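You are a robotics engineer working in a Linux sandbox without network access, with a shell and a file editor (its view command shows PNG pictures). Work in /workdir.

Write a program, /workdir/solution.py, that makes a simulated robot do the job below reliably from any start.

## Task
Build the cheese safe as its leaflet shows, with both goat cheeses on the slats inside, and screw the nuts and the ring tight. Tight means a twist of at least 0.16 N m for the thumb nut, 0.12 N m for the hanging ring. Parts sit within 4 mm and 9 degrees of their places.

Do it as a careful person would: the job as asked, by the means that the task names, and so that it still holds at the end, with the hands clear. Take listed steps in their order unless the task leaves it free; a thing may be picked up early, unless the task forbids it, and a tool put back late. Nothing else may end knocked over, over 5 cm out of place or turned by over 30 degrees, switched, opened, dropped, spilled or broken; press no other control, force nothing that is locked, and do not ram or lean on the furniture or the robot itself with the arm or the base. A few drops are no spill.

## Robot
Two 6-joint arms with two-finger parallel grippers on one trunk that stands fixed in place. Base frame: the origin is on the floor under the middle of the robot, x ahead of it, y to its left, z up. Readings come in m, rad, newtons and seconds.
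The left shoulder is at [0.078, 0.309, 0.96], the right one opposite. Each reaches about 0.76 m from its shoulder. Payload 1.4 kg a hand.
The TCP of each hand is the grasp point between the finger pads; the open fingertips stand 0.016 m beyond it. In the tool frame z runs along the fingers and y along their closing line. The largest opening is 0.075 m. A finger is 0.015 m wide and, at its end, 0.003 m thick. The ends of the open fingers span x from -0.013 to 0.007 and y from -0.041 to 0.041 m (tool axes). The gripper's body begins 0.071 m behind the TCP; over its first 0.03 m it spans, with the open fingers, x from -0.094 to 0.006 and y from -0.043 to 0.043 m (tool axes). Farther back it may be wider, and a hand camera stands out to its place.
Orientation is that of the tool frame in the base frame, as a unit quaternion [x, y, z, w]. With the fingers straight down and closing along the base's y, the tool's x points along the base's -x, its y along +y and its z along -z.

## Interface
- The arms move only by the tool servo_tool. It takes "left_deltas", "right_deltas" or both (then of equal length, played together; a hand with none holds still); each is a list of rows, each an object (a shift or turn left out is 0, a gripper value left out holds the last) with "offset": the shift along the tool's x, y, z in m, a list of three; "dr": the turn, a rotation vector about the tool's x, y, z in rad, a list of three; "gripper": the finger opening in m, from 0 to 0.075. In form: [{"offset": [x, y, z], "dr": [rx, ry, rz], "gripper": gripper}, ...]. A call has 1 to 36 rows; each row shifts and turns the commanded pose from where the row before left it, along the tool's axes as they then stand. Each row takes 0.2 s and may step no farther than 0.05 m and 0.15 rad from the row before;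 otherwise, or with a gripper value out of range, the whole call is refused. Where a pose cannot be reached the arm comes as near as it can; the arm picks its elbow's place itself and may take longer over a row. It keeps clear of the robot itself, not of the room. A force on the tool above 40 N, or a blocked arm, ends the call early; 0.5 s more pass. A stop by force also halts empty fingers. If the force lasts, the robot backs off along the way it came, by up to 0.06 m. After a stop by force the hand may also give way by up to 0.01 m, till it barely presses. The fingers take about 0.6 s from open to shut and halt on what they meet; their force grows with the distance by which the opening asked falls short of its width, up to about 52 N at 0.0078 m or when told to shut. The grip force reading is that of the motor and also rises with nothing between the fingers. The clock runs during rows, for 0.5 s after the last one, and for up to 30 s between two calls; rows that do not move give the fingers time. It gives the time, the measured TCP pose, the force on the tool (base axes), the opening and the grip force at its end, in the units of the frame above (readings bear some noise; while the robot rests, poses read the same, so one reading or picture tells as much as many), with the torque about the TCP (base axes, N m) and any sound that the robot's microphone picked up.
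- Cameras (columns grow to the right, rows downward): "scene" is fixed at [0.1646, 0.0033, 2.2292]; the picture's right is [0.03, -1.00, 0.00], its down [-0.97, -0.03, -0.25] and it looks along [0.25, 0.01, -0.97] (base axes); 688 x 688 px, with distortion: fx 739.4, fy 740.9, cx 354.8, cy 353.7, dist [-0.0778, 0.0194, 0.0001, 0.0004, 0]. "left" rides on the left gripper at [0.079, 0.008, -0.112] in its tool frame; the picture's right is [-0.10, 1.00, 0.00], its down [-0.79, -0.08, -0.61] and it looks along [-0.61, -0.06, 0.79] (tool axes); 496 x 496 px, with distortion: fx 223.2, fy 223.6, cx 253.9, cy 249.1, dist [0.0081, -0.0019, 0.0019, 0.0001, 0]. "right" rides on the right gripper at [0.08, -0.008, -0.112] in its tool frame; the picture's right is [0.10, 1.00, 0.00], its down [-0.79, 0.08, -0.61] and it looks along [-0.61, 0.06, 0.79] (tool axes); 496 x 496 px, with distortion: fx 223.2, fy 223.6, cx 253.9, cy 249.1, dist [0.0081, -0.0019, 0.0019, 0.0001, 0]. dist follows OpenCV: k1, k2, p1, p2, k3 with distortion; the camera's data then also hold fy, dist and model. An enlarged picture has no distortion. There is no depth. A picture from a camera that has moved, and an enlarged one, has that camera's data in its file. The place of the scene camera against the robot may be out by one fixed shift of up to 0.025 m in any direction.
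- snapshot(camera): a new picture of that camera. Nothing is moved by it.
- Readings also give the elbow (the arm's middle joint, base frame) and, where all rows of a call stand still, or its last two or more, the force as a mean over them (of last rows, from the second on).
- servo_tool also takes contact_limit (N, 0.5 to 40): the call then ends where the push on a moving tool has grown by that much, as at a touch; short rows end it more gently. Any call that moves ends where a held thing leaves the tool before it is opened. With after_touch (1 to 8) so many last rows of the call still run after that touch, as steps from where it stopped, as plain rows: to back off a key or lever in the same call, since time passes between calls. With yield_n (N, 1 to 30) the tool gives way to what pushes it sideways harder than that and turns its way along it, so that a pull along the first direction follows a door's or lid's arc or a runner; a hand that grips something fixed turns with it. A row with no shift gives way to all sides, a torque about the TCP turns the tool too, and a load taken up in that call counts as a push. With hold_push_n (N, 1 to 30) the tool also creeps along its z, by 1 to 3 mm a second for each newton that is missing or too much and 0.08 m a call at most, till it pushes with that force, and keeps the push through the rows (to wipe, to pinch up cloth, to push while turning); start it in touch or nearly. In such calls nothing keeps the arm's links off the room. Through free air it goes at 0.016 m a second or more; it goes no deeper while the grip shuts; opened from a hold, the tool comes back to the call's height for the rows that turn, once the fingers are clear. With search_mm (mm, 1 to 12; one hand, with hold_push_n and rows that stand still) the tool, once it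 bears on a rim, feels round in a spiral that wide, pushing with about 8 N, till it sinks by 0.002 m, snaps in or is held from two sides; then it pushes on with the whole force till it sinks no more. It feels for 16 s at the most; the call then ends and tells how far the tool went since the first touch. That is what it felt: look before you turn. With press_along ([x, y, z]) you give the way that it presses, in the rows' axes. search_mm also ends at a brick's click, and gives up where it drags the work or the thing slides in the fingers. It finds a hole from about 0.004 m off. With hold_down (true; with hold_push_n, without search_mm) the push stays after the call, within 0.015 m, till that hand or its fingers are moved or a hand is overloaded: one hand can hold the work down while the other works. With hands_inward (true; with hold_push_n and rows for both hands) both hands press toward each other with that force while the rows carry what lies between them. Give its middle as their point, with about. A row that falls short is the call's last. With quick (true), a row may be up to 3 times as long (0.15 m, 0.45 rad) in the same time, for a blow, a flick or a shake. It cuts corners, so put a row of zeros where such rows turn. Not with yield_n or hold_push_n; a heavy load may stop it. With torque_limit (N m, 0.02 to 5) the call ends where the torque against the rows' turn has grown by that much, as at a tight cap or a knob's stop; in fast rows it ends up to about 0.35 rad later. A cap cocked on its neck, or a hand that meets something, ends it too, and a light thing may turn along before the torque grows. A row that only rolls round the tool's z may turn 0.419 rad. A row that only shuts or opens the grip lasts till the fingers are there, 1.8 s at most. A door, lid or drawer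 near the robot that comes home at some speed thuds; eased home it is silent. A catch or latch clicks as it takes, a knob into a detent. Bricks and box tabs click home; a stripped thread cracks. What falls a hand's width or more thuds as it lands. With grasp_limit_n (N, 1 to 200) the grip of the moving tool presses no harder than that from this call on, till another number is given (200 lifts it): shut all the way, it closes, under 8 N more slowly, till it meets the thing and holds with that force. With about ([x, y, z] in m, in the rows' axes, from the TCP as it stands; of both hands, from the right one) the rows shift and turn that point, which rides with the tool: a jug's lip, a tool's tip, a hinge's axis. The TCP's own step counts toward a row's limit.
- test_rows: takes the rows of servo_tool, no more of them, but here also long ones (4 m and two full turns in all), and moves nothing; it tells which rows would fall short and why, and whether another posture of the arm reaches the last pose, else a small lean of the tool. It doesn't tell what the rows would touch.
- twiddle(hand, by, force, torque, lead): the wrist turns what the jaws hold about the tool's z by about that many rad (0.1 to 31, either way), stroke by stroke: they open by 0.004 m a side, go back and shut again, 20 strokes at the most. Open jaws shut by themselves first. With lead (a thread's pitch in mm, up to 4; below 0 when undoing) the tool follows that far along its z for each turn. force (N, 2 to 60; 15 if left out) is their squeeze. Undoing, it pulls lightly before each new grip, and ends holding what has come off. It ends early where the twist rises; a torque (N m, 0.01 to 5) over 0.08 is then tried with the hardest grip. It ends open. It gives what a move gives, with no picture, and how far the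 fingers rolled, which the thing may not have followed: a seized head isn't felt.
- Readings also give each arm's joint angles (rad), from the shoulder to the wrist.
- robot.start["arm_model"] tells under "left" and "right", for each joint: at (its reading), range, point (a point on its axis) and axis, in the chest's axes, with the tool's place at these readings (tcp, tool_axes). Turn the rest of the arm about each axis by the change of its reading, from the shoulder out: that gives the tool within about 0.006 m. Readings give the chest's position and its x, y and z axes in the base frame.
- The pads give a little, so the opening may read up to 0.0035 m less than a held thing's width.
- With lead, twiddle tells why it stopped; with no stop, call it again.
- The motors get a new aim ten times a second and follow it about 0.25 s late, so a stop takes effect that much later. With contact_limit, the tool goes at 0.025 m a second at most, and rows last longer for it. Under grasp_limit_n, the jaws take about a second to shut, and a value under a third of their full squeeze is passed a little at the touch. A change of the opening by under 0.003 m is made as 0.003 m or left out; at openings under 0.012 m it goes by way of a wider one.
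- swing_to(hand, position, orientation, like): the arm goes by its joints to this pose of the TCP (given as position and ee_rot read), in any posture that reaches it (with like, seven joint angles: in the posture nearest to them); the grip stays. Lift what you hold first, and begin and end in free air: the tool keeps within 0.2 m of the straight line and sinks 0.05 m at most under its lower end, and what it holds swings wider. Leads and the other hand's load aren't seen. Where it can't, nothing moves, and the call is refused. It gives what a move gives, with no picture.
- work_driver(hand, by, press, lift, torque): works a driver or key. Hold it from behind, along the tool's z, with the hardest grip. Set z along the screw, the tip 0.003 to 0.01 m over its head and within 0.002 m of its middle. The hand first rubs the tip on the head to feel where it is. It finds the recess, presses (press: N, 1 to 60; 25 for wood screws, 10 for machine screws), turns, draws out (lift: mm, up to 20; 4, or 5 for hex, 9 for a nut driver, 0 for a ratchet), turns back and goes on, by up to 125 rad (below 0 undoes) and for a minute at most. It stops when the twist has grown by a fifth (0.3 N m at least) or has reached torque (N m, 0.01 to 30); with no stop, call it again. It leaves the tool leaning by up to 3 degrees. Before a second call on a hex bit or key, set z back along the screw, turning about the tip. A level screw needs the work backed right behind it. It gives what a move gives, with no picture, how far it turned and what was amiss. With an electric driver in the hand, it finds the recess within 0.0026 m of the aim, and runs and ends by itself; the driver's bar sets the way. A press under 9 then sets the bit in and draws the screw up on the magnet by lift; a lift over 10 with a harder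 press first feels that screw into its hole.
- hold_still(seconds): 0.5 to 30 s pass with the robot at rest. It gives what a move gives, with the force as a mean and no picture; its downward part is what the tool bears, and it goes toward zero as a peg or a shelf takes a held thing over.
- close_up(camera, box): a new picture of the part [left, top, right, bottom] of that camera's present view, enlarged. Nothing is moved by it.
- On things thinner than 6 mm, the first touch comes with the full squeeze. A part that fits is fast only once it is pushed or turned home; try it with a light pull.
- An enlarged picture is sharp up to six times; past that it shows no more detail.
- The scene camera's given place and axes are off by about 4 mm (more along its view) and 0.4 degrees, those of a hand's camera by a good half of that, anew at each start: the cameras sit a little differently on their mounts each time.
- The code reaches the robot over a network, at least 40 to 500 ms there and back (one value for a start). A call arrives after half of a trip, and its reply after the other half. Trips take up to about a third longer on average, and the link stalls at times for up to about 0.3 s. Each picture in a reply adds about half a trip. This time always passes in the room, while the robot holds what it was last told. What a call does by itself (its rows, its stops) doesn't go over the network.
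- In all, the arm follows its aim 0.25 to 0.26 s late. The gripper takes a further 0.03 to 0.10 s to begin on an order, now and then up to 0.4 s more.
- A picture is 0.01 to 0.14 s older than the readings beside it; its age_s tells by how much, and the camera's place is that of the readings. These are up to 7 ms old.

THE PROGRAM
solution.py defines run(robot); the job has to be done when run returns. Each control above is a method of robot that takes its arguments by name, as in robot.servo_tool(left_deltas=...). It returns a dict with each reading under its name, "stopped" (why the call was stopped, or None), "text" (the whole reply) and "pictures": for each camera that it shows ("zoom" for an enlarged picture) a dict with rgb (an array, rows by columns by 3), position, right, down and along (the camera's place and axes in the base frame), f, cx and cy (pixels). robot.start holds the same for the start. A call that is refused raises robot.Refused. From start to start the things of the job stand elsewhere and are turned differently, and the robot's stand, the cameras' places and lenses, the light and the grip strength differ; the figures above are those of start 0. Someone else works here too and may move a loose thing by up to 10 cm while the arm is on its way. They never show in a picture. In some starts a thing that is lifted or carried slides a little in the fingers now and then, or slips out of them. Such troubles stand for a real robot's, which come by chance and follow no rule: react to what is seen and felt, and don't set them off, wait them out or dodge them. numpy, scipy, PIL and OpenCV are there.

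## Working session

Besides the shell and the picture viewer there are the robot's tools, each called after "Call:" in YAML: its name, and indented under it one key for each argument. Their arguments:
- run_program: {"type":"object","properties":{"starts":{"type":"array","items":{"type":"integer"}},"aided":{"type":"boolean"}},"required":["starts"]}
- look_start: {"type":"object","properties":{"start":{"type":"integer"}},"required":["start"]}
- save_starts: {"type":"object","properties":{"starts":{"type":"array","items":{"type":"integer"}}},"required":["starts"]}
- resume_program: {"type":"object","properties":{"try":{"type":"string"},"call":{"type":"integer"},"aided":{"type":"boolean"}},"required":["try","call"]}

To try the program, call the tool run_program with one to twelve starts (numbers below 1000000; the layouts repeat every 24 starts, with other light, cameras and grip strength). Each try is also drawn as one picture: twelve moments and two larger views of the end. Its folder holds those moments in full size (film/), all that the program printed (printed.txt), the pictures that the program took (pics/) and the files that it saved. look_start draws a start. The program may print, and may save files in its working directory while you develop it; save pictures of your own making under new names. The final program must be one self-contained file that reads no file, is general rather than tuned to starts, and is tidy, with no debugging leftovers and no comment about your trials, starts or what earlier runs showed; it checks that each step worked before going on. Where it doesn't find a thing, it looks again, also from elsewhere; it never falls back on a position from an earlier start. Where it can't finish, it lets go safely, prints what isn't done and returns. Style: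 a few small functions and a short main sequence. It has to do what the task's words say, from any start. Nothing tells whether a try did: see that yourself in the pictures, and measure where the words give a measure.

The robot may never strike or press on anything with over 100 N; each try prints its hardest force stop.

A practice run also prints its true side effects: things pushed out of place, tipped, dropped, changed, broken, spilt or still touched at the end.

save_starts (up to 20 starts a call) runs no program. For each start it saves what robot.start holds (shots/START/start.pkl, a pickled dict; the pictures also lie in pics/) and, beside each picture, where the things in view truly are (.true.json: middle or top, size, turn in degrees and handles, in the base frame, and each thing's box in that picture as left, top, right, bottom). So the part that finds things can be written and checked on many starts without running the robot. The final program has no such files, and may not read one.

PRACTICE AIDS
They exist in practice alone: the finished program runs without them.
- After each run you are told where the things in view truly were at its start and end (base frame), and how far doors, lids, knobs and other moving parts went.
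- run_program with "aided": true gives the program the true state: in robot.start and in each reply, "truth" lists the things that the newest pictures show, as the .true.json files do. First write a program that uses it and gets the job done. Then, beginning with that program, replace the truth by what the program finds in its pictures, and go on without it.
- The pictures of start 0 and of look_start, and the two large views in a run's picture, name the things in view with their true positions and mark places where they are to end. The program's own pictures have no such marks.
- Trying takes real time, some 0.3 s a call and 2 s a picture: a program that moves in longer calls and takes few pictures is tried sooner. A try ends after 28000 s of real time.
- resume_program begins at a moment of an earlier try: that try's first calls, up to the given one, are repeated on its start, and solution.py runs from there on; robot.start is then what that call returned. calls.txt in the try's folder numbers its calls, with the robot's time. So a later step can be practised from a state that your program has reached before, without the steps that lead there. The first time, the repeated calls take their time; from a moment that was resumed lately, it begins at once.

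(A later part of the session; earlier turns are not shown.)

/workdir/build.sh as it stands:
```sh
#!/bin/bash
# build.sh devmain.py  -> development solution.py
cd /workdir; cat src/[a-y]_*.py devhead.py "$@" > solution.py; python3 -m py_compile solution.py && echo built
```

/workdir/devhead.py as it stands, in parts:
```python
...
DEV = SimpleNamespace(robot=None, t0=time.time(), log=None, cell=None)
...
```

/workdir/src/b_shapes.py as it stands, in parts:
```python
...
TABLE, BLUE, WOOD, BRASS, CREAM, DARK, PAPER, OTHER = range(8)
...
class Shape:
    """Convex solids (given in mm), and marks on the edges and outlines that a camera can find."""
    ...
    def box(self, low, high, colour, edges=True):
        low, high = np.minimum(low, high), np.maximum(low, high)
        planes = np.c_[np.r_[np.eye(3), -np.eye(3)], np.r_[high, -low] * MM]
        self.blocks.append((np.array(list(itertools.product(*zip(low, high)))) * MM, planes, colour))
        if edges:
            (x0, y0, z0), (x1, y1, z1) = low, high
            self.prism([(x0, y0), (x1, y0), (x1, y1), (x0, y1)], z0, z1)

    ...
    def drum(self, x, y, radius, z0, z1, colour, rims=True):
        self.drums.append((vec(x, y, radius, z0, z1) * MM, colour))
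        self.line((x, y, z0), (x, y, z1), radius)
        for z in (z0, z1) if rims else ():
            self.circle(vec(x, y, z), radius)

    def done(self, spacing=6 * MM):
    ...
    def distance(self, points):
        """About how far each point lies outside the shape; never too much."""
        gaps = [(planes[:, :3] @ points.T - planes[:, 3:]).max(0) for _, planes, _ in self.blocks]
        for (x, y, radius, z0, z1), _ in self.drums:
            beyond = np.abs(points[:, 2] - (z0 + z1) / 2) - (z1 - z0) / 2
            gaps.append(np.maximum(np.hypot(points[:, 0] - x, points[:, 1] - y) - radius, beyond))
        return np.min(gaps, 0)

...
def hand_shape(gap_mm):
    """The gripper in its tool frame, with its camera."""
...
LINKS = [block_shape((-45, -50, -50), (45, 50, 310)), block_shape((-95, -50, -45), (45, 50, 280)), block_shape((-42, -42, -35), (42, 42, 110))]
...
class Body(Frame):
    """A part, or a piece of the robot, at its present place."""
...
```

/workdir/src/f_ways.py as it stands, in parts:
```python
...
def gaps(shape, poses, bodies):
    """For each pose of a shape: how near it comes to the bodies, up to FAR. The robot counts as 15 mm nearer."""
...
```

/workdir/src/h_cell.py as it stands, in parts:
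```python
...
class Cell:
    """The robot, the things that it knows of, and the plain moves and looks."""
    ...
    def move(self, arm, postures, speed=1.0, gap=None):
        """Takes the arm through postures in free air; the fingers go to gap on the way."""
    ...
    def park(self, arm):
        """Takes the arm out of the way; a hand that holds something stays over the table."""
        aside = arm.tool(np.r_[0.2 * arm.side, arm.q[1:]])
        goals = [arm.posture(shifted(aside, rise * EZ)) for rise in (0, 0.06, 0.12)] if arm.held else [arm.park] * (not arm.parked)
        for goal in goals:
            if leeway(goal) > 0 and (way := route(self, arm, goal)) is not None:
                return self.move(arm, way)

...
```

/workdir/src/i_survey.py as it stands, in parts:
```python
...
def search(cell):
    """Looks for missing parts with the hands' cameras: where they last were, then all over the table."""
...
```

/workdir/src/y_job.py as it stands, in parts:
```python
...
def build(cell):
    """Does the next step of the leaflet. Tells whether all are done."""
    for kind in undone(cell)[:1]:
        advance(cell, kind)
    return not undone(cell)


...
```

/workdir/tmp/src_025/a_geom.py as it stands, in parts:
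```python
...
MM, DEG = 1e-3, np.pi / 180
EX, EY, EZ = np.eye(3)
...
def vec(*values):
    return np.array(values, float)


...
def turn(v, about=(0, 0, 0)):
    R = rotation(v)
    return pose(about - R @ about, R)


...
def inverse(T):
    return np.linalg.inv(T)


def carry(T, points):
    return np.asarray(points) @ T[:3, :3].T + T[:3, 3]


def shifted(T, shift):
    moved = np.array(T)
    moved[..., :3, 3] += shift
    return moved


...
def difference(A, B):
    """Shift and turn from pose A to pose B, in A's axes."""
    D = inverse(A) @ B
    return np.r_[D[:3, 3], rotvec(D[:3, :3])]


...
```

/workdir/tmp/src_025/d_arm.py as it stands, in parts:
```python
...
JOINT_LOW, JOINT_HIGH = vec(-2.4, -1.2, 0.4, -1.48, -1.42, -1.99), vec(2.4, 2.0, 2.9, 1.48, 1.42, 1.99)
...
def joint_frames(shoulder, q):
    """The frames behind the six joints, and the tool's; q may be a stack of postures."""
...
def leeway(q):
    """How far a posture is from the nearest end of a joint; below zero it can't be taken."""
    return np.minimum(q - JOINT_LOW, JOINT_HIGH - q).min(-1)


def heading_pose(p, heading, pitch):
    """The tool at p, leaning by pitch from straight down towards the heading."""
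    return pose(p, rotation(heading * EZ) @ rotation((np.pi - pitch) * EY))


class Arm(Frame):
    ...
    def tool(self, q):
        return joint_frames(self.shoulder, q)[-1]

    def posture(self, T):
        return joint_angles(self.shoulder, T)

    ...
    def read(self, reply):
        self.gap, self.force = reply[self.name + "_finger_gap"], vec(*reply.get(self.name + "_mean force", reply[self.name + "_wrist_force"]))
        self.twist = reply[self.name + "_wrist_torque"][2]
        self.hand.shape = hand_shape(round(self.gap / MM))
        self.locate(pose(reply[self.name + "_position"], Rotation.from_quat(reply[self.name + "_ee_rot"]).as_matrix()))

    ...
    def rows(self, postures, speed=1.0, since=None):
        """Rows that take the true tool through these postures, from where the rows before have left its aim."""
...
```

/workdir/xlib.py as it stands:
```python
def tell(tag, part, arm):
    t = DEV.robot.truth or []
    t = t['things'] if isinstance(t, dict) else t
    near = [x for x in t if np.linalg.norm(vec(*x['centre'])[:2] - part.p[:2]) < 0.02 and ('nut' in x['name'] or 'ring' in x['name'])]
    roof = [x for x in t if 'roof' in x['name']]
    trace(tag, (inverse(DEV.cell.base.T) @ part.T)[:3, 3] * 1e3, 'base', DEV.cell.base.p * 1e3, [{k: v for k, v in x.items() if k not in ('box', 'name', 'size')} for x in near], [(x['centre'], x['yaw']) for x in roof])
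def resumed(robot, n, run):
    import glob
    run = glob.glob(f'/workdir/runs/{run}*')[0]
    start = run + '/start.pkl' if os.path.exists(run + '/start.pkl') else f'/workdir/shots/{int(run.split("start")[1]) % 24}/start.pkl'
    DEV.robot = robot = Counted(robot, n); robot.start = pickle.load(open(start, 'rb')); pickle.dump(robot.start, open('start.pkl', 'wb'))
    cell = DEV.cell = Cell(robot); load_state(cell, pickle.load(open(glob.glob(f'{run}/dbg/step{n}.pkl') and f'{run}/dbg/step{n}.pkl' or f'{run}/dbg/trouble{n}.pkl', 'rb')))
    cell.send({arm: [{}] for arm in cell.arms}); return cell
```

Call:
resume_program:
  try: "026_start95"
  call: 105

```text
start 95: the program ran to its end; ended at 256 s after 10 calls; force stops 0; side effects: none; picture: runs/027_start95/film.png
truly, at the start (base frame, m): grooved post middle [0.538, -0.658, 0.79], turned -108.0 degrees; gauze panel middle [0.47, -0.395, 0.793], turned 0.0 degrees; oak slat middle [0.233, 0.267, 0.746], turned 31.0 degrees; grooved post middle [0.283, -0.341, 0.79], turned 95.0 degrees; gauze panel middle [0.47, -0.445, 0.793], turned 0.0 degrees; oak slat middle [0.252, 0.13, 0.746], turned -97.0 degrees; grooved post middle [0.255, -0.249, 0.79], turned -176.0 degrees; gauze panel middle [0.47, -0.495, 0.793], turned 0.0 degrees; oak slat middle [0.28, -0.073, 0.746], turned -101.0 degrees; grooved post middle [0.253, -0.398, 0.79], turned 52.0 degrees; gauze panel middle [0.47, -0.545, 0.793], turned 0.0 degrees; oak slat middle [0.309, 0.038, 0.746], turned 12.0 degrees; small goat cheese middle [0.351, 0.253, 0.757], turned -84.0 degrees; small goat cheese middle [0.573, -0.143, 0.757], turned -96.0 degrees; cheese safe roof middle [0.485, 0.064, 0.758], turned -107.0 degrees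; thumb nut middle [0.172, -0.053, 0.747], turned 49.0 degrees
truly, at the end (base frame, m): grooved post middle [0.538, -0.658, 0.79], turned -108.0 degrees; gauze panel middle [0.47, -0.395, 0.793], turned 0.0 degrees; oak slat middle [0.233, 0.267, 0.746], turned 31.0 degrees; grooved post middle [0.283, -0.341, 0.79], turned 95.0 degrees; gauze panel middle [0.47, -0.445, 0.793], turned 0.0 degrees; oak slat middle [0.252, 0.13, 0.746], turned -97.0 degrees; grooved post middle [0.255, -0.249, 0.79], turned -176.0 degrees; gauze panel middle [0.47, -0.495, 0.793], turned 0.0 degrees; oak slat middle [0.281, -0.535, 0.746], turned 150.0 degrees; grooved post middle [0.253, -0.398, 0.79], turned 52.0 degrees; gauze panel middle [0.47, -0.545, 0.793], turned 0.0 degrees; oak slat middle [0.53, 0.3, 0.746], turned 110.0 degrees; small goat cheese middle [0.351, 0.253, 0.757], turned -84.0 degrees; small goat cheese middle [0.573, -0.143, 0.757], turned -96.0 degrees; cheese safe roof middle [0.485, 0.064, 0.758], turned -107.0 degrees; thumb nut middle [0.172, -0.053, 0.747], turned 49.0 degrees
```

```bash
cd /workdir && cut -c1-900 runs/027_start95/out.txt
```

```text
time_s: 253.2
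left_position: [0.2071, -0.0581, 0.828]
left_ee_rot: [-0.002, 0.935, -0.004, -0.355]
left_wrist_force: [-1.9, 1.7, 0.3]
left_mean force: [-2.29, 1.85, 0.65]
left_wrist_torque: [-0.04, -0.02, -0.02]
left_finger_gap: 0.0389
left_finger_force: 0.0
left_joint angles: [0.887, 1.127, 0.0, 1.028, 1.489, 1.023, 0.747]
left_elbow: [0.2231, 0.1001, 1.0729]
right_position: [0.0227, -0.6135, 1.0815]
right_ee_rot: [0.735, 0.627, -0.189, 0.176]
right_wrist_force: [0.3, 0.6, -1.0]
right_mean force: [0.47, 0.35, -0.46]
right_wrist_torque: [-0.01, 0.01, -0.03]
right_finger_gap: 0.0229
right_finger_force: 0.1
right_joint angles: [-1.696, -0.084, 0.0, 1.536, 1.168, 1.567, 0.035]
right_elbow: [0.06, -0.2979, 1.2231]
left joints allow a turn about the tool's z of: [0.349, -1.222]
chest position: [0.0, 0.0, 0.9601]
chest axes: [[1.0, 0.0, 0.0], [0.0, 1.0, 0.0], [0.0, 0.0, 1.0]]
[191.9 -57.4 798.8] {'stopped': None, 'text': 'every row is in reach', 'every row is in reach': ''}
[181.9 -57.4 798.8] {'stopped': None, 'text': 'every row is in reach', 'every row is in reach': ''}
[176.9 -57.4 798.8] {'stopped': None, 'text': "left hand would fall short: row 1 (row 1: the arm would meet the robot's body; short by 0.005 m and 0.0 rad; no clear posture reaches the last pose from here; it does with the tool turned by [0.14, -0.192, -0.122] rad about the base axes)", 'left hand would fall short': "row 1 (row 1: the arm would meet the robot's body; short by 0.005 m and 0.0 rad; no clear posture reaches the last pose from here; it does with the tool turned by [0.14, -0.192, -0.122] rad about the base axes)"}
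[171.9 -57.4 798.8] {'stopped': None, 'text': "left hand would fall short: row 1 (row 1: the arm would meet the robot's body; short by 0.011 m and 0.0 rad; no clear posture reaches the last pose from here)", 'left hand would fall short': "row 1 (row 1: the arm would meet the robot's body; short by 0.011 m and 0.0 rad; no clear posture reaches the last pose from here)"}
[161.9 -57.4 798.8] {'stopped': None, 'text': "left hand would fall short: row 1 (row 1: the arm would meet the robot's body; short by 0.022 m and 0.0 rad; no clear posture reaches the last pose from here)", 'left hand would fall short': "row 1 (row 1: the arm would meet the robot's body; short by 0.022 m and 0.0 rad; no clear posture reaches the last pose from here)"}
[141.9 -57.4 798.8] {'stopped': None, 'text': "left hand would fall short: row 1 (row 1: the arm would meet the robot's body; short by 0.042 m and 0.0 rad; no clear posture reaches the last pose from here)", 'left hand would fall short': "row 1 (row 1: the arm would meet the robot's body; short by 0.042 m and 0.0 rad; no clear posture reaches the last pose from here)"}
time_s: 256.0
left_position: [0.1803, -0.0577, 0.8047]
left_ee_rot: [-0.003, 0.933, 0.0, -0.359]
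left_wrist_force: [3.5, -3.7, -0.7]
left_wrist_torque: [0.04, 0.04, -0.03]
left_finger_gap: 0.0389
left_finger_force: 0.1
left_joint angles: [0.934, 1.101, 0.0, 1.187, 1.347, 1.002, 0.792]
left_elbow: [0.2119, 0.0949, 1.0791]
left hand out of reach, approached as far as the arm can: row 3 (row 3: the arm would meet the robot's body; short by 0.01 m and 0.0 rad)
right_position: [0.0227, -0.6135, 1.0816]
right_ee_rot: [0.735, 0.627, -0.189, 0.176]
right_wrist_force: [-0.7, 0.3, -1.6]
right_wrist_torque: [-0.05, -0.05, 0.0]
right_finger_gap: 0.0229
right_finger_force: 0.0
right_joint angles: [-1.696, -0.084, 0.0, 1.536, 1.168, 1.567, 0.035]
right_elbow: [0.06, -0.2979, 1.2231]
left joints allow a turn about the tool's z of: [0.0, 0.0]
chest position: [0.0, 0.0, 0.9601]
chest axes: [[1.0, 0.0, 0.0], [0.0, 1.0, 0.0], [0.0, 0.0, 1.0]]
[-1.2 -0.3 -9.2 -1.1 -1.6  0.9]
```

```bash
cd /workdir && sed -n '/^39[0-9] /,/^420 /p' runs/026_start95/log.txt | cut -c1-160 | head -60; cat > m7.py <<'EOF'
def run(robot):
    cell = resumed(robot, 397, '026_start95'); robot = DEV.robot
    out = open('out.txt', 'w')
    def say(*a): print(*a, file=out, flush=True)
    def brief(): say(robot.n, [l for l in robot.last['text'].split('\n') if 'right' in l and ('angles' in l or 'reach' in l or 'position' in l)])
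    try:
        brief()
        send = cell.send
        def logged(rows, **k):
            r = send(rows, **k); brief(); say({a.name: (len(o), difference(a.aim, a.reading) * 1e3, np.round(a.read_q, 2).tolist()) for a, o in rows.items()}); return r
        cell.send = logged
        build(cell)
    except Exception as e:
        say(traceback.format_exc())
EOF
./build.sh xlib.py m7.py
```

```text
391 t842 r1145 look l+r cheese 1.31 base 1.42
391 t842 r1145 line up [ 0.4 -1.8  0.3 -0.4 -0.3  0.1]
392 t845 r1146 sent l3 F[-1  2  2] g54.1 
394 t845 r1150 look l+r cheese 1.44 base 1.46
394 t845 r1150 lowered cheese 0 [ 1.7 -0.2  0.4 -0.1  0.  -0.2] [-1.1  1.7  1.7]
395 t848 r1151 sent l1 F[-1  1  1] g66.1 
396 t850 r1152 sent l4 F[ 1 -1 -2] g66.1 
397 t850 r1153 look l cheese 1.27 base 1.41
397 t850 r1155 look l cheese 0.71 base 1.25
397 t850 r1155 seated cheese [ 1.6  0.6  0.6 -1.3  0.2  0.1]
397 t850 r1155 step build ['post']
397 t850 r1156 leg post right True 0.3 pitch 23 22
398 t860 r1160 sent l46 F[-1 -3 -3] g66.1 
399 t863 r1161 sent l46 F[0 2 2] g66.1 
400 t864 r1162 sent r21 F[ 0 -1  1] g50.7 
401 t864 r1163 look r post -1.00
401 t864 r1163 line up [  63.5   77.8   91.8  -47.3   15.5 -102.3]
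402 t867 r1164 sent r48 F[ 0 -2  0] g41.7 
403 t870 r1165 sent r48 F[0 1 1] g41.7 
404 t870 r1167 look r post 1.82
404 t870 r1168 look r post 1.83
404 t870 r1168 line up [  91.    77.2  104.9  -58.6   19.1 -126.1]
405 t874 r1170 sent r60 F[-2  2 -3] g41.7 
406 t879 r1172 sent r60 F[1 0 1] g41.7 
407 t879 r1174 look r post 1.81
407 t879 r1174 line up [ 51.1  86.1  87.  -42.7  13.8 -92.6]
408 t881 r1174 sent r43 F[ 0 -1  1] g41.7 
409 t883 r1175 sent r43 F[-1  0 -2] g41.7 
410 t885 r1176 sent r40 F[ 0  1 -1] g41.7 
411 t886 r1177 sent r40 F[0 0 0] g41.7 
412 t886 r1179 look r post 1.83
412 t886 r1179 line up [ 68.7  83.6 116.5 -41.7  13.5 -90.5]
413 t888 r1180 sent r43 F[-1 -1  0] g41.7 
414 t890 r1181 sent r43 F[-1 -1  0] g41.7 
415 t890 r1183 look r post 1.69
415 t890 r1185 look r post 1.73
415 t890 r1185 shifted post
415 t890 r1185 line up [ 58.8  86.6 109.9 -38.   12.2 -82.7]
416 t894 r1186 sent r40 F[ 1 -2  2] g41.7 
417 t895 r1186 sent r40 F[-1  0 -2] g41.7 
418 t896 r1187 sent r2 F[ 0 -1  0] g0.0 
418 t896 r1187 trouble Failed('the fingers missed the post')
419 t898 r1187 sent r27 F[0 0 0] g0.0 
420 t898 r1189 look s base 1.51 cheese 1.55 cheese 1.37 slat 1.59 slat 1.55 slat 1.46 slat 1.62
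built
```

Call:
resume_program:
  try: "026_start95"
  call: 397

```text
start 95: the program ran to its end; ended at 902 s after 22 calls; force stops 0; side effects: wj thumb nut0 is still touched; picture: runs/028_start95/film.png
truly, at the start (base frame, m): grooved post middle [0.538, -0.658, 0.79], turned -108.0 degrees; gauze panel middle [0.47, -0.395, 0.793], turned 0.0 degrees; oak slat middle [0.233, 0.267, 0.746], turned 31.0 degrees; grooved post middle [0.283, -0.341, 0.79], turned 95.0 degrees; gauze panel middle [0.47, -0.445, 0.793], turned 0.0 degrees; oak slat middle [0.252, 0.13, 0.746], turned -97.0 degrees; grooved post middle [0.255, -0.249, 0.79], turned -176.0 degrees; gauze panel middle [0.47, -0.495, 0.793], turned 0.0 degrees; oak slat middle [0.28, -0.073, 0.746], turned -101.0 degrees; grooved post middle [0.253, -0.398, 0.79], turned 52.0 degrees; gauze panel middle [0.47, -0.545, 0.793], turned 0.0 degrees; oak slat middle [0.309, 0.038, 0.746], turned 12.0 degrees; small goat cheese middle [0.351, 0.253, 0.757], turned -84.0 degrees; small goat cheese middle [0.573, -0.143, 0.757], turned -96.0 degrees; cheese safe roof middle [0.485, 0.064, 0.758], turned -107.0 degrees; thumb nut middle [0.172, -0.053, 0.747], turned 49.0 degrees
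truly, at the end (base frame, m): grooved post middle [0.538, -0.658, 0.79], turned -108.0 degrees; gauze panel middle [0.47, -0.395, 0.793], turned 0.0 degrees; oak slat middle [0.424, -0.251, 0.772], turned -90.0 degrees; grooved post middle [0.283, -0.341, 0.79], turned 95.0 degrees; gauze panel middle [0.47, -0.445, 0.793], turned 0.0 degrees; oak slat middle [0.418, -0.217, 0.772], turned -89.0 degrees; grooved post middle [0.255, -0.249, 0.79], turned -176.0 degrees; gauze panel middle [0.47, -0.495, 0.793], turned 0.0 degrees; oak slat middle [0.42, -0.182, 0.772], turned -89.0 degrees; grooved post middle [0.253, -0.398, 0.79], turned 52.0 degrees; gauze panel middle [0.47, -0.545, 0.793], turned 0.0 degrees; oak slat middle [0.42, -0.151, 0.772], turned 90.0 degrees; small goat cheese middle [0.35, 0.252, 0.757], turned -85.0 degrees; small goat cheese middle [0.42, -0.168, 0.795], turned -81.0 degrees; cheese safe roof middle [0.485, 0.064, 0.758], turned -107.0 degrees; thumb nut middle [0.236, -0.182, 0.747], turned 176.0 degrees
```

```bash
cd /workdir && cut -c1-700 runs/028_start95/out.txt | head -14
```

```text
398 ['right_position: [0.223, -0.3417, 0.9866]', 'right_joint angles: [-0.485, -0.932, 0.0, 2.424, 0.965, 1.395, 0.23]']
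400 ['right_position: [0.223, -0.3417, 0.9866]', 'right_joint angles: [-0.485, -0.932, 0.0, 2.424, 0.963, 1.395, 0.23]']
{'left': (46, array([-0.2, -0.3,  3.4,  2.3,  3.2, -0. ]), [1.7, -0.08, 1.55, 1.18, -0.02, -0.05])}
401 ['right_position: [0.2275, -0.3463, 0.9809]', 'right_joint angles: [-0.459, -0.813, 0.0, 2.386, 0.969, 1.377, 0.019]', "right hand out of reach, approached as far as the arm can: row 3 (row 3: the arm would meet the robot's body; short by 0.005 m and 0.087 rad)"]
{'right': (21, array([  43.9,   26.5, -133.2,  848.1, -292.8, 1784.2]), [-0.46, -0.82, 2.39, 0.97, -0.19, 0.02])}
404 ['right_position: [0.2264, -0.3451, 0.9819]', 'right_joint angles: [-0.456, -0.822, 0.0, 2.384, 0.977, 1.388, 0.058]', "right hand out of reach, approached as far as the arm can: row 2 (row 2: the arm would meet the robot's body; short by 0.004 m and 0.052 rad)"]
{'right': (49, array([  42.7,   28.2, -133. ,  849.8, -298.4, 1819.1]), [-0.46, -0.82, 2.38, 0.98, -0.18, 0.06])}
407 ['right_position: [0.2055, -0.3436, 0.995]', 'right_joint angles: [-0.417, -0.929, 0.0, 2.354, 1.087, 1.555, 0.384]']
{'right': (49, array([  35.3,   48.5, -144.9,  992.3, -353.3, 2107. ]), [-0.42, -0.93, 2.35, 1.09, -0.01, 0.38])}
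410 ['right_position: [0.2322, -0.3492, 0.977]', 'right_joint angles: [-0.482, -0.782, 0.0, 2.389, 0.948, 1.342, -0.031]']
{'right': (57, array([  48.2,   22.3, -130.5,  819.1, -293.5, 1752.6]), [-0.48, -0.78, 2.39, 0.95, -0.23, -0.03])}
412 ['right_position: [0.199, -0.3486, 0.9858]', 'right_joint angles: [-0.45, -0.958, 0.0, 2.393, 1.086, 1.59, 0.466]']
{'right': (48, array([  27.8,   54.8, -175.1, 1042.5, -363.1, 2219.5]), [-0.45, -0.96, 2.39, 1.09, 0.02, 0.47])}
415 ['right_position: [0.224, -0.3438, 0.972]', 'right_joint angles: [-0.4, -0.862, 0.0, 2.433, 0.955, 1.504, 0.284]', "right hand out of reach, approached as far as the arm can: row 16 (row 16: the arm would meet the robot's body; short by 0.004 m and 0.052 rad)"]
```

```bash
cd /workdir && cat > m7.py <<'EOF'
def run(robot):
    cell = Cell(robot); res = []
    for arm in cell.arms: cell.park(arm)
    rng = np.random.default_rng(5)
    s = Shape()
    for y in (-300, 300): s.drum(60, y, 50, 900, 1010, OTHER, rims=False)
    s.box((-120, -425, 840), (165, 425, 905), OTHER, edges=False)
    body = Body('x', np.eye(4), shape=s.done(15 * MM))
    def room(arm, Q):
        fr = joint_frames(arm.shoulder, Q)
        g = np.min([gaps(sh, P, [body]) for sh, P in ((hand_shape(75), fr[6]), (LINKS[1], fr[2]), (LINKS[2], fr[3]))], 0)
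        own = gaps(hand_shape(75), inverse(fr[1]) @ fr[6], [Body('x', np.eye(4), shape=LINKS[0])])
        return np.minimum(g, own)
    for arm in cell.arms:
        home = vec(-0.4 * arm.side, 0.3, 1.3, 0.9, 0, 0); cell.move(arm, [home]); q0 = arm.posture(arm.aim); n = 0
        while n < 330:
            mode = n % 3
            if mode < 2:
                T = heading_pose((rng.uniform(0.12, 0.22), arm.side * rng.uniform(-0.15, 0.6), rng.uniform(0.75, 0.8 if mode else 0.95)), rng.uniform(-np.pi, np.pi), rng.uniform(0, 1.1)) @ turn(rng.uniform(-2, 2) * EZ)
                q = arm.posture(T)
                if leeway(q) < 0: continue
                via = arm.posture(shifted(T, (0.13, 0, 0.02)))
                if leeway(via) < 0 or room(arm, np.linspace(q0, via, 12)).min() < 0.029: continue
                line = arm.posture(np.array([shifted(T, vec(0.13, 0, 0.02) * k) for k in np.linspace(1, 0, 30)]))
                if leeway(line).min() < 0 or room(arm, line[-1:])[0] > 0.015: continue
                Q = np.r_[np.linspace(q0, via, 7)[1:], line]
            else:
                q = rng.uniform(JOINT_LOW, JOINT_HIGH) * (0.7, 1, 1, 1, 1, 1)
                path = np.linspace(q0, q, 60); r = room(arm, path)
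                if r.min() > 0.01 or arm.tool(q)[2, 3] < 0.85: continue
                k = max(np.argmax(r < 0.029) - 8, 1); e = min(np.argmax(r < 0.029) + 20, 59)
                Q = np.r_[np.linspace(q0, path[k], 7)[1:], np.linspace(path[k], path[e], 30)]
            rows, last = [], arm.aim
            for T in arm.tool(Q):
                d = difference(last, T); last = T; rows.append(dict(offset=d[:3].tolist(), dr=d[3:].tolist()))
            try: r = robot.test_rows(**{arm.name + '_deltas': rows})
            except robot.Refused as e: res.append((arm.name, mode, Q, 'refused ' + str(e))); n += 1; continue
            res.append((arm.name, mode, Q, r['text'])); n += 1
        pickle.dump(res, open('res.pkl', 'wb'))
        cell.move(arm, [arm.park])
EOF
./build.sh m7.py
```

```text
built
```

Call:
run_program:
  starts: [23]

```text
start 23: the program ran to its end; ended at 156 s after 666 calls; force stops 0; side effects: none; picture: runs/029_start23/film.png
truly, at the start (base frame, m): grooved post middle [0.538, -0.658, 0.79], turned -108.0 degrees; gauze panel middle [0.47, -0.395, 0.793], turned 0.0 degrees; oak slat middle [0.233, 0.267, 0.746], turned 31.0 degrees; grooved post middle [0.283, -0.341, 0.79], turned 95.0 degrees; gauze panel middle [0.47, -0.445, 0.793], turned 0.0 degrees; oak slat middle [0.252, 0.13, 0.746], turned -97.0 degrees; grooved post middle [0.255, -0.249, 0.79], turned -176.0 degrees; gauze panel middle [0.47, -0.495, 0.793], turned 0.0 degrees; oak slat middle [0.28, -0.073, 0.746], turned -101.0 degrees; grooved post middle [0.253, -0.398, 0.79], turned 52.0 degrees; gauze panel middle [0.47, -0.545, 0.793], turned 0.0 degrees; oak slat middle [0.309, 0.038, 0.746], turned 12.0 degrees; small goat cheese middle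 [0.351, 0.253, 0.757], turned -84.0 degrees; small goat cheese middle [0.573, -0.143, 0.757], turned -96.0 degrees; cheese safe roof middle [0.485, 0.064, 0.758], turned -107.0 degrees; thumb nut middle [0.172, -0.053, 0.747], turned 49.0 degrees
truly, at the end (base frame, m): grooved post middle [0.538, -0.658, 0.79], turned -108.0 degrees; gauze panel middle [0.47, -0.395, 0.793], turned 0.0 degrees; oak slat middle [0.233, 0.267, 0.746], turned 31.0 degrees; grooved post middle [0.283, -0.341, 0.79], turned 95.0 degrees; gauze panel middle [0.47, -0.445, 0.793], turned 0.0 degrees; oak slat middle [0.252, 0.13, 0.746], turned -97.0 degrees; grooved post middle [0.255, -0.249, 0.79], turned -176.0 degrees; gauze panel middle [0.47, -0.495, 0.793], turned 0.0 degrees; oak slat middle [0.28, -0.073, 0.746], turned -101.0 degrees; grooved post middle [0.253, -0.398, 0.79], turned 52.0 degrees; gauze panel middle [0.47, -0.545, 0.793], turned 0.0 degrees; oak slat middle [0.309, 0.038, 0.746], turned 12.0 degrees; small goat cheese middle [0.351, 0.253, 0.757], turned -84.0 degrees; small goat cheese middle [0.573, -0.143, 0.757], turned -96.0 degrees; cheese safe roof middle [0.485, 0.064, 0.758], turned -107.0 degrees; thumb nut middle [0.172, -0.053, 0.747], turned 49.0 degrees
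```

```bash
cd /workdir && export OMP_NUM_THREADS=1 OPENBLAS_NUM_THREADS=1; cat > tmp/t29.py <<'EOF'
import pickle,re,collections
res=pickle.load(open('/workdir/runs/029_start23/res.pkl','rb'))
c=collections.Counter(re.sub(r'[-\d.]+','N',r[3])[:230] for r in res)
for k,v in c.most_common(14): print(v,k)
print([r[3][:300] for r in res[:3]])
EOF
python3 tmp/t29.py
```

```text
262 every row is in reach
15 left hand would fall short: row N, N, N, N, N, N, N, N, N, N, N, N, N, N, N, N, N (row N: the arm would meet the robot's body; short by N m and N rad; no clear posture reaches the last pose from here)
12 left hand would fall short: row N, N, N, N, N, N, N, N, N, N, N, N, N (row N: the arm would meet the robot's body; short by N m and N rad; no clear posture reaches the last pose from here)
12 right hand would fall short: row N, N, N, N, N, N, N, N, N, N, N, N, N, N (row N: the arm would meet the robot's body; short by N m and N rad; no clear posture reaches the last pose from here)
11 right hand would fall short: row N, N, N, N, N, N, N, N, N, N, N, N, N, N, N (row N: the arm would meet the robot's body; short by N m and N rad; no clear posture reaches the last pose from here)
10 left hand would fall short: row N, N, N, N, N, N, N, N, N, N, N, N (row N: the arm would meet the robot's body; short by N m and N rad; no clear posture reaches the last pose from here)
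10 left hand would fall short: row N, N, N, N, N, N, N, N, N, N, N (row N: the arm would meet the robot's body; short by N m and N rad; no clear posture reaches the last pose from here)
10 right hand would fall short: row N, N, N, N, N, N, N, N, N, N, N, N, N, N, N, N, N, N (row N: the arm would meet the robot's body; short by N m and N rad; no clear posture reaches the last pose from here)
10 right hand would fall short: row N, N, N, N, N, N (row N: the arm would meet the robot's body; short by N m and N rad; no clear posture reaches the last pose from here; it does with the tool turned by [N, N, N] rad about the base 
9 left hand would fall short: row N, N, N, N, N, N, N, N (row N: the arm would meet the robot's body; short by N m and N rad; no clear posture reaches the last pose from here)
9 left hand would fall short: row N, N, N, N, N, N, N, N, N, N, N, N, N, N, N, N (row N: the arm would meet the robot's body; short by N m and N rad; no clear posture reaches the last pose from here)
9 right hand would fall short: row N, N, N, N, N, N, N, N, N, N (row N: the arm would meet the robot's body; short by N m and N rad; no clear posture reaches the last pose from here)
9 right hand would fall short: row N (row N: the arm would meet the robot's body; short by N m and N rad; no clear posture reaches the last pose from here; it does with the tool turned by [N, N, N] rad about the base axes)
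8 left hand would fall short: row N (row N: the arm would meet the robot's body; short by N m and N rad; no clear posture reaches the last pose from here; it does with the tool turned by [N, N, N] rad about the base axes)
['every row is in reach', "left hand would fall short: row 33, 34, 35, 36 (row 33: the arm would meet the robot's body; short by 0.007 m and 0.0 rad; no clear posture reaches the last pose from here; it does with the tool turned by [-0.175, 0.017, 0.209] rad about the base axes)", 'every row is in reach']
```

```bash
cd /workdir && export OMP_NUM_THREADS=1 OPENBLAS_NUM_THREADS=1; cat > tmp/t29.py <<'EOF'
__name__='x'; exec(open('/workdir/dev.py').read())
import pickle,re,collections
np.set_printoptions(precision=2,suppress=True,linewidth=200)
res=pickle.load(open('/workdir/runs/029_start23/res.pkl','rb'))
free,blocked=[],[]
for name,mode,Q,text in res:
    sh=vec(.06,.3 if name=='left' else -.3,.96)
    if text.startswith('every'): free.append((sh,mode,Q[-1])); continue
    m=re.search(r'\(row (\d+): ([^;]*); short by ([\d.]+) m and ([\d.]+) rad',text)
    if not m or 'body' not in m.group(2): print(text[:150]); continue
    k=int(m.group(1))
    if k<=7: continue
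    free.append((sh,mode,Q[k-2])); blocked.append((sh,mode,Q[k-1],float(m.group(3))))
pickle.dump((free,blocked),open('/workdir/tmp/keep.pkl','wb'))
def parts(sh,q):
    fr=joint_frames(sh,q); out=[]
    for shape,T in ((hand_shape(75),fr[6]),(LINKS[2],fr[3]),(LINKS[1],fr[2])):
        P=carry(T,shape.skin); 
        d=np.maximum.reduce([P[:,0]-.165,np.abs(P[:,1])-.425,P[:,2]-.905,.84-P[:,2]])
        c=np.min([np.maximum(np.hypot(P[:,0]-.06,P[:,1]-y)-.05,np.maximum(P[:,2]-1.01,.9-P[:,2])) for y in (-.3,.3)],0)
        out+=[d.min(),c.min()]
        if shape is hand_shape(75): hp=(shape.skin[d.argmin()],P[d.argmin()]); own=LINKS[0].distance(carry(inverse(fr[1]),P)).min()
    return np.array(out+[own])*1e3,hp
print(len(free),len(blocked))
B=[(parts(s,q),m) for s,m,q,_ in blocked]; F=[(parts(s,q),m) for s,m,q in free]
for mode in (0,1,2):
    print(mode,'blocked',np.percentile([p[0].min() for p,m in B if m==mode],[0,10,50,90,97,100]),'free',np.percentile([p[0].min() for p,m in F if m==mode],[0,3,10,50,90]))
for p,m in sorted(B,key=lambda b:-b[0][0].min())[:45]: print(m,p[0].round(),(p[1][0]*1e3).round(),(p[1][1]*1e3).round())
EOF
python3 tmp/t29.py
```

```text
left hand would fall short: row 19, 20, 21, 22, 23, 24, 25, 26, 27, 28, 29, 30, 31, 32, 33, 34, 35, 36 (row 19: the arm would meet the other arm; shor
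left hand would fall short: row 29, 30, 31, 32, 33, 34, 35, 36 (row 29: the arm would meet the other arm; short by 0.013 m and 0.035 rad; no clear pos
left hand would fall short: row 23, 24, 25, 26, 27, 28, 29, 30, 31, 32, 33, 34, 35, 36 (row 23: the arm would meet the other arm; short by 0.006 m and
right hand would fall short: row 27, 28, 29, 30, 31, 32, 33, 34, 35, 36 (row 27: the arm would meet the other arm; short by 0.013 m and 0.035 rad; no 
right hand would fall short: row 36 (row 36: the arm would meet the other arm; short by 0.01 m and 0.035 rad; no clear posture reaches the last pose f
right hand would fall short: row 19, 20, 21, 22, 23, 24, 25, 26, 27, 28, 29, 30, 31, 32, 33, 34, 35, 36 (row 19: the arm would meet the other arm; sho
right hand would fall short: row 24, 25, 26, 27, 28, 29, 30, 31, 32, 33, 34, 35, 36 (row 24: the arm would meet the other arm; short by 0.009 m and 0.
653 391
0 blocked [-32.77 -27.96 -15.06  -1.73   8.34  12.86] free [-32.49 -29.8  -24.49  -8.75   8.23]
1 blocked [-32.42 -24.54  -5.52   5.01  10.03  19.34] free [-32.49 -31.65 -27.68  -2.98   8.67]
2 blocked [-32.47 -30.51 -12.05  11.86  25.22  39.93] free [-32.46 -31.9  -28.98  -7.57  10.88]
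2 [ 40. 107. 132. 124. 135.  75.  84.] [ 7. 40. 16.] [ 34. -32. 945.]
2 [ 78. 127. 162.  75. 104.  31. 150.] [ 112.  -22. -119.] [ 69. -38. 983.]
2 [ 30. 104.  62. 122.  49. 109.  71.] [ 96.  22. -98.] [ 195. -412.  855.]
2 [ 26.  86.  63. 145.  71. 156.  63.] [  7.  66. -66.] [ 170. -255.  814.]
2 [ 23.  93.  73. 131.  82. 139.  90.] [ 96.  22. -98.] [188. 213. 843.]
2 [ 22. 125.  39. 206.  25. 137.  94.] [  8. -50. -87.] [187. 137. 818.]
2 [ 20.  86. 102. 174.  93. 150.  94.] [  7.  56. -43.] [ 183. -243.  820.]
1 [ 19. 113. 101. 215.  74. 127. 112.] [  7.  47. -19.] [184. 429. 825.]
2 [ 16.  84.  78. 169.  71. 145.  55.] [ 96. -22. -98.] [181. 243. 893.]
2 [ 16.  73.  86. 162.  84. 150.  63.] [ 96. -22. -98.] [181. 274. 878.]
2 [ 15.  86.  46. 168.  43. 145.  49.] [  8. -50. -77.] [ 180. -399.  828.]
1 [ 15. 101.  20.  99.  21.  37. 127.] [  63.   22. -124.] [171. 434. 825.]
1 [ 14. 107.  71. 205.  55. 126. 114.] [  7. -56. -54.] [172. 439. 832.]
0 [ 13. 175.  71. 266.  31. 117. 222.] [-15.  47. -19.] [178.  84. 827.]
2 [ 13.  69.  43. 125.  49. 135.  72.] [  7. -56. -43.] [ 178. -273.  829.]
2 [ 12.  78.  30. 133.  24. 143.  43.] [ 96. -22. -98.] [177. 247. 889.]
0 [ 11.  98.  65. 146.  60.  86.  94.] [-15. -47.  -7.] [156. 436. 835.]
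1 [ 11. 123.  68. 168.  50.  95. 136.] [-26. -47. -19.] [176. 127. 832.]
2 [ 11.  71.  81. 145.  71. 137. 106.] [ 112.  -22. -119.] [ 153. -279.  829.]
2 [ 11. 122.  84. 222.  58. 124.  79.] [ 96. -22. -98.] [176. 146. 909.]
2 [ 47. 134.  74.  82.  47.  11.  93.] [  7.  66. -66.] [  2.  16. 952.]
1 [ 10.  76.  15. 130.  20. 123. 120.] [-83.  50. -98.] [175. 388. 830.]
2 [ 10.  69. 100. 166.  89. 124.  59.] [ 7. 47. -7.] [175. 332. 832.]
1 [ 10. 180.  89. 255.  52. 119. 156.] [  7.  47. -19.] [175.  74. 837.]
1 [ 10.  99.  65. 173.  52. 100.  95.] [  7.  56. -43.] [ 175. -192.  842.]
0 [  9. 201.  62. 261.  33. 120. 206.] [ -4. -56. -43.] [174.  -9. 835.]
2 [  9.  75. 104. 163.  92. 115.  22.] [ 7. 40. 16.] [166. 369. 831.]
1 [  9.  78.  84. 145.  72.  86.  82.] [  7. -47. -19.] [174. 236. 837.]
1 [  9.  64.  76. 134.  63.  85.  84.] [  7. -56. -43.] [ 174. -289.  845.]
1 [  9.  95.  60. 140.  50. 118. 130.] [-71. -66. -66.] [173. 412. 831.]
0 [  8. 116.  56. 183.  60.  97. 127.] [-15. -47.  -7.] [173. 432. 837.]
0 [  8.  81.  68. 140.  63.  85.  90.] [-26. -47.  -7.] [167. 208. 832.]
1 [  7. 109.  52. 181.  48. 112. 139.] [-82. -66. -66.] [ 168. -432.  852.]
1 [  7.  86.  61. 151.  56.  93. 100.] [  7.  56. -43.] [ 172. -411.  842.]
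1 [ 7. 66. 25. 98. 27. 38. 77.] [-94. -50. -77.] [ 172. -381.  838.]
1 [  6. 186.  66. 235.  44. 115. 189.] [-60. -56. -43.] [171.  38. 850.]
2 [  6.  74.  70. 187.  62. 116.  51.] [ 7. 38. -7.] [ 171. -375.  841.]
0 [  6.  92.  12. 138.  25.  59.  75.] [-82. -66. -66.] [158. 112. 834.]
2 [  6. 110.  63. 194.  59. 131.  38.] [  7. -56. -43.] [161. 431. 839.]
1 [  6. 136.  49. 194.   6.  98. 173.] [  7.  56. -43.] [171. -11. 834.]
2 [  6.  97.  48. 129.  55. 137.  46.] [ 96.  22. -98.] [ 171. -397.  884.]
0 [  5. 119.  60. 188.  52. 122. 122.] [-82. -66. -66.] [ 167. -430.  868.]
2 [  5. 111. 102. 147.  63.  53. 185.] [ 112.  -22. -119.] [-10.  -5. 910.]
1 [  5.  64.  66. 125.  56.  84.  87.] [-60. -56. -43.] [170. 316. 836.]
1 [  5.  61.  51. 120.  25.  42.  67.] [  7.  66. -66.] [170. 414. 855.]
```

```bash
cd /workdir && export OMP_NUM_THREADS=1 OPENBLAS_NUM_THREADS=1; cat > tmp/t30.py <<'EOF'
__name__='x'; exec(open('/workdir/dev.py').read())
import pickle
free,blocked=pickle.load(open('/workdir/tmp/keep.pkl','rb'))
hs=hand_shape(75)
def group(P):  # finger, body, drum, camera
    return np.where((P[:,0]>.02),3,np.where(P[:,2]>-.064,0,np.where(P[:,2]>-.099,1,2)))
g=group(hs.skin); cols=[(255,0,0),(0,160,0),(0,0,255),(255,0,255),(0,200,200),(120,120,120)]
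im=np.full((1000,1500,3),255,np.uint8)
for sh,m,q in free:
    fr=joint_frames(sh,q)
    P=np.r_[carry(fr[6],hs.skin),carry(fr[3],LINKS[2].skin),carry(fr[2],LINKS[1].skin)]; G=np.r_[g,[4]*len(LINKS[2].skin),[5]*len(LINKS[1].skin)]
    for k in range(6):
        p=P[(G==k)&(np.abs(P[:,1])<.39)&(np.abs(P[:,1])>.12)]
        u=((p[:,0]+0.0)*1600+500*(k%3)).astype(int); v=((1.05-p[:,2])*1500+500*(k//3)).astype(int)
        ok=(p[:,0]>0)&(p[:,0]<.3)&(p[:,2]<1.05)&(p[:,2]>.72)
        im[v[ok],u[ok]]=cols[k]
for k in range(6):
    o=np.array([500*(k%3),500*(k//3)]); f=lambda x,z:tuple(int(a) for a in o+(x*1600,(1.05-z)*1500))
    cv2.rectangle(im,f(0,.905),f(.165,.84),(0,0,0),1); cv2.rectangle(im,f(.01,1.01),f(.11,.9),(0,0,0),1)
cv2.imwrite('/workdir/tmp/a.png',im)
EOF
python3 tmp/t30.py
```

```text
(no output)
```

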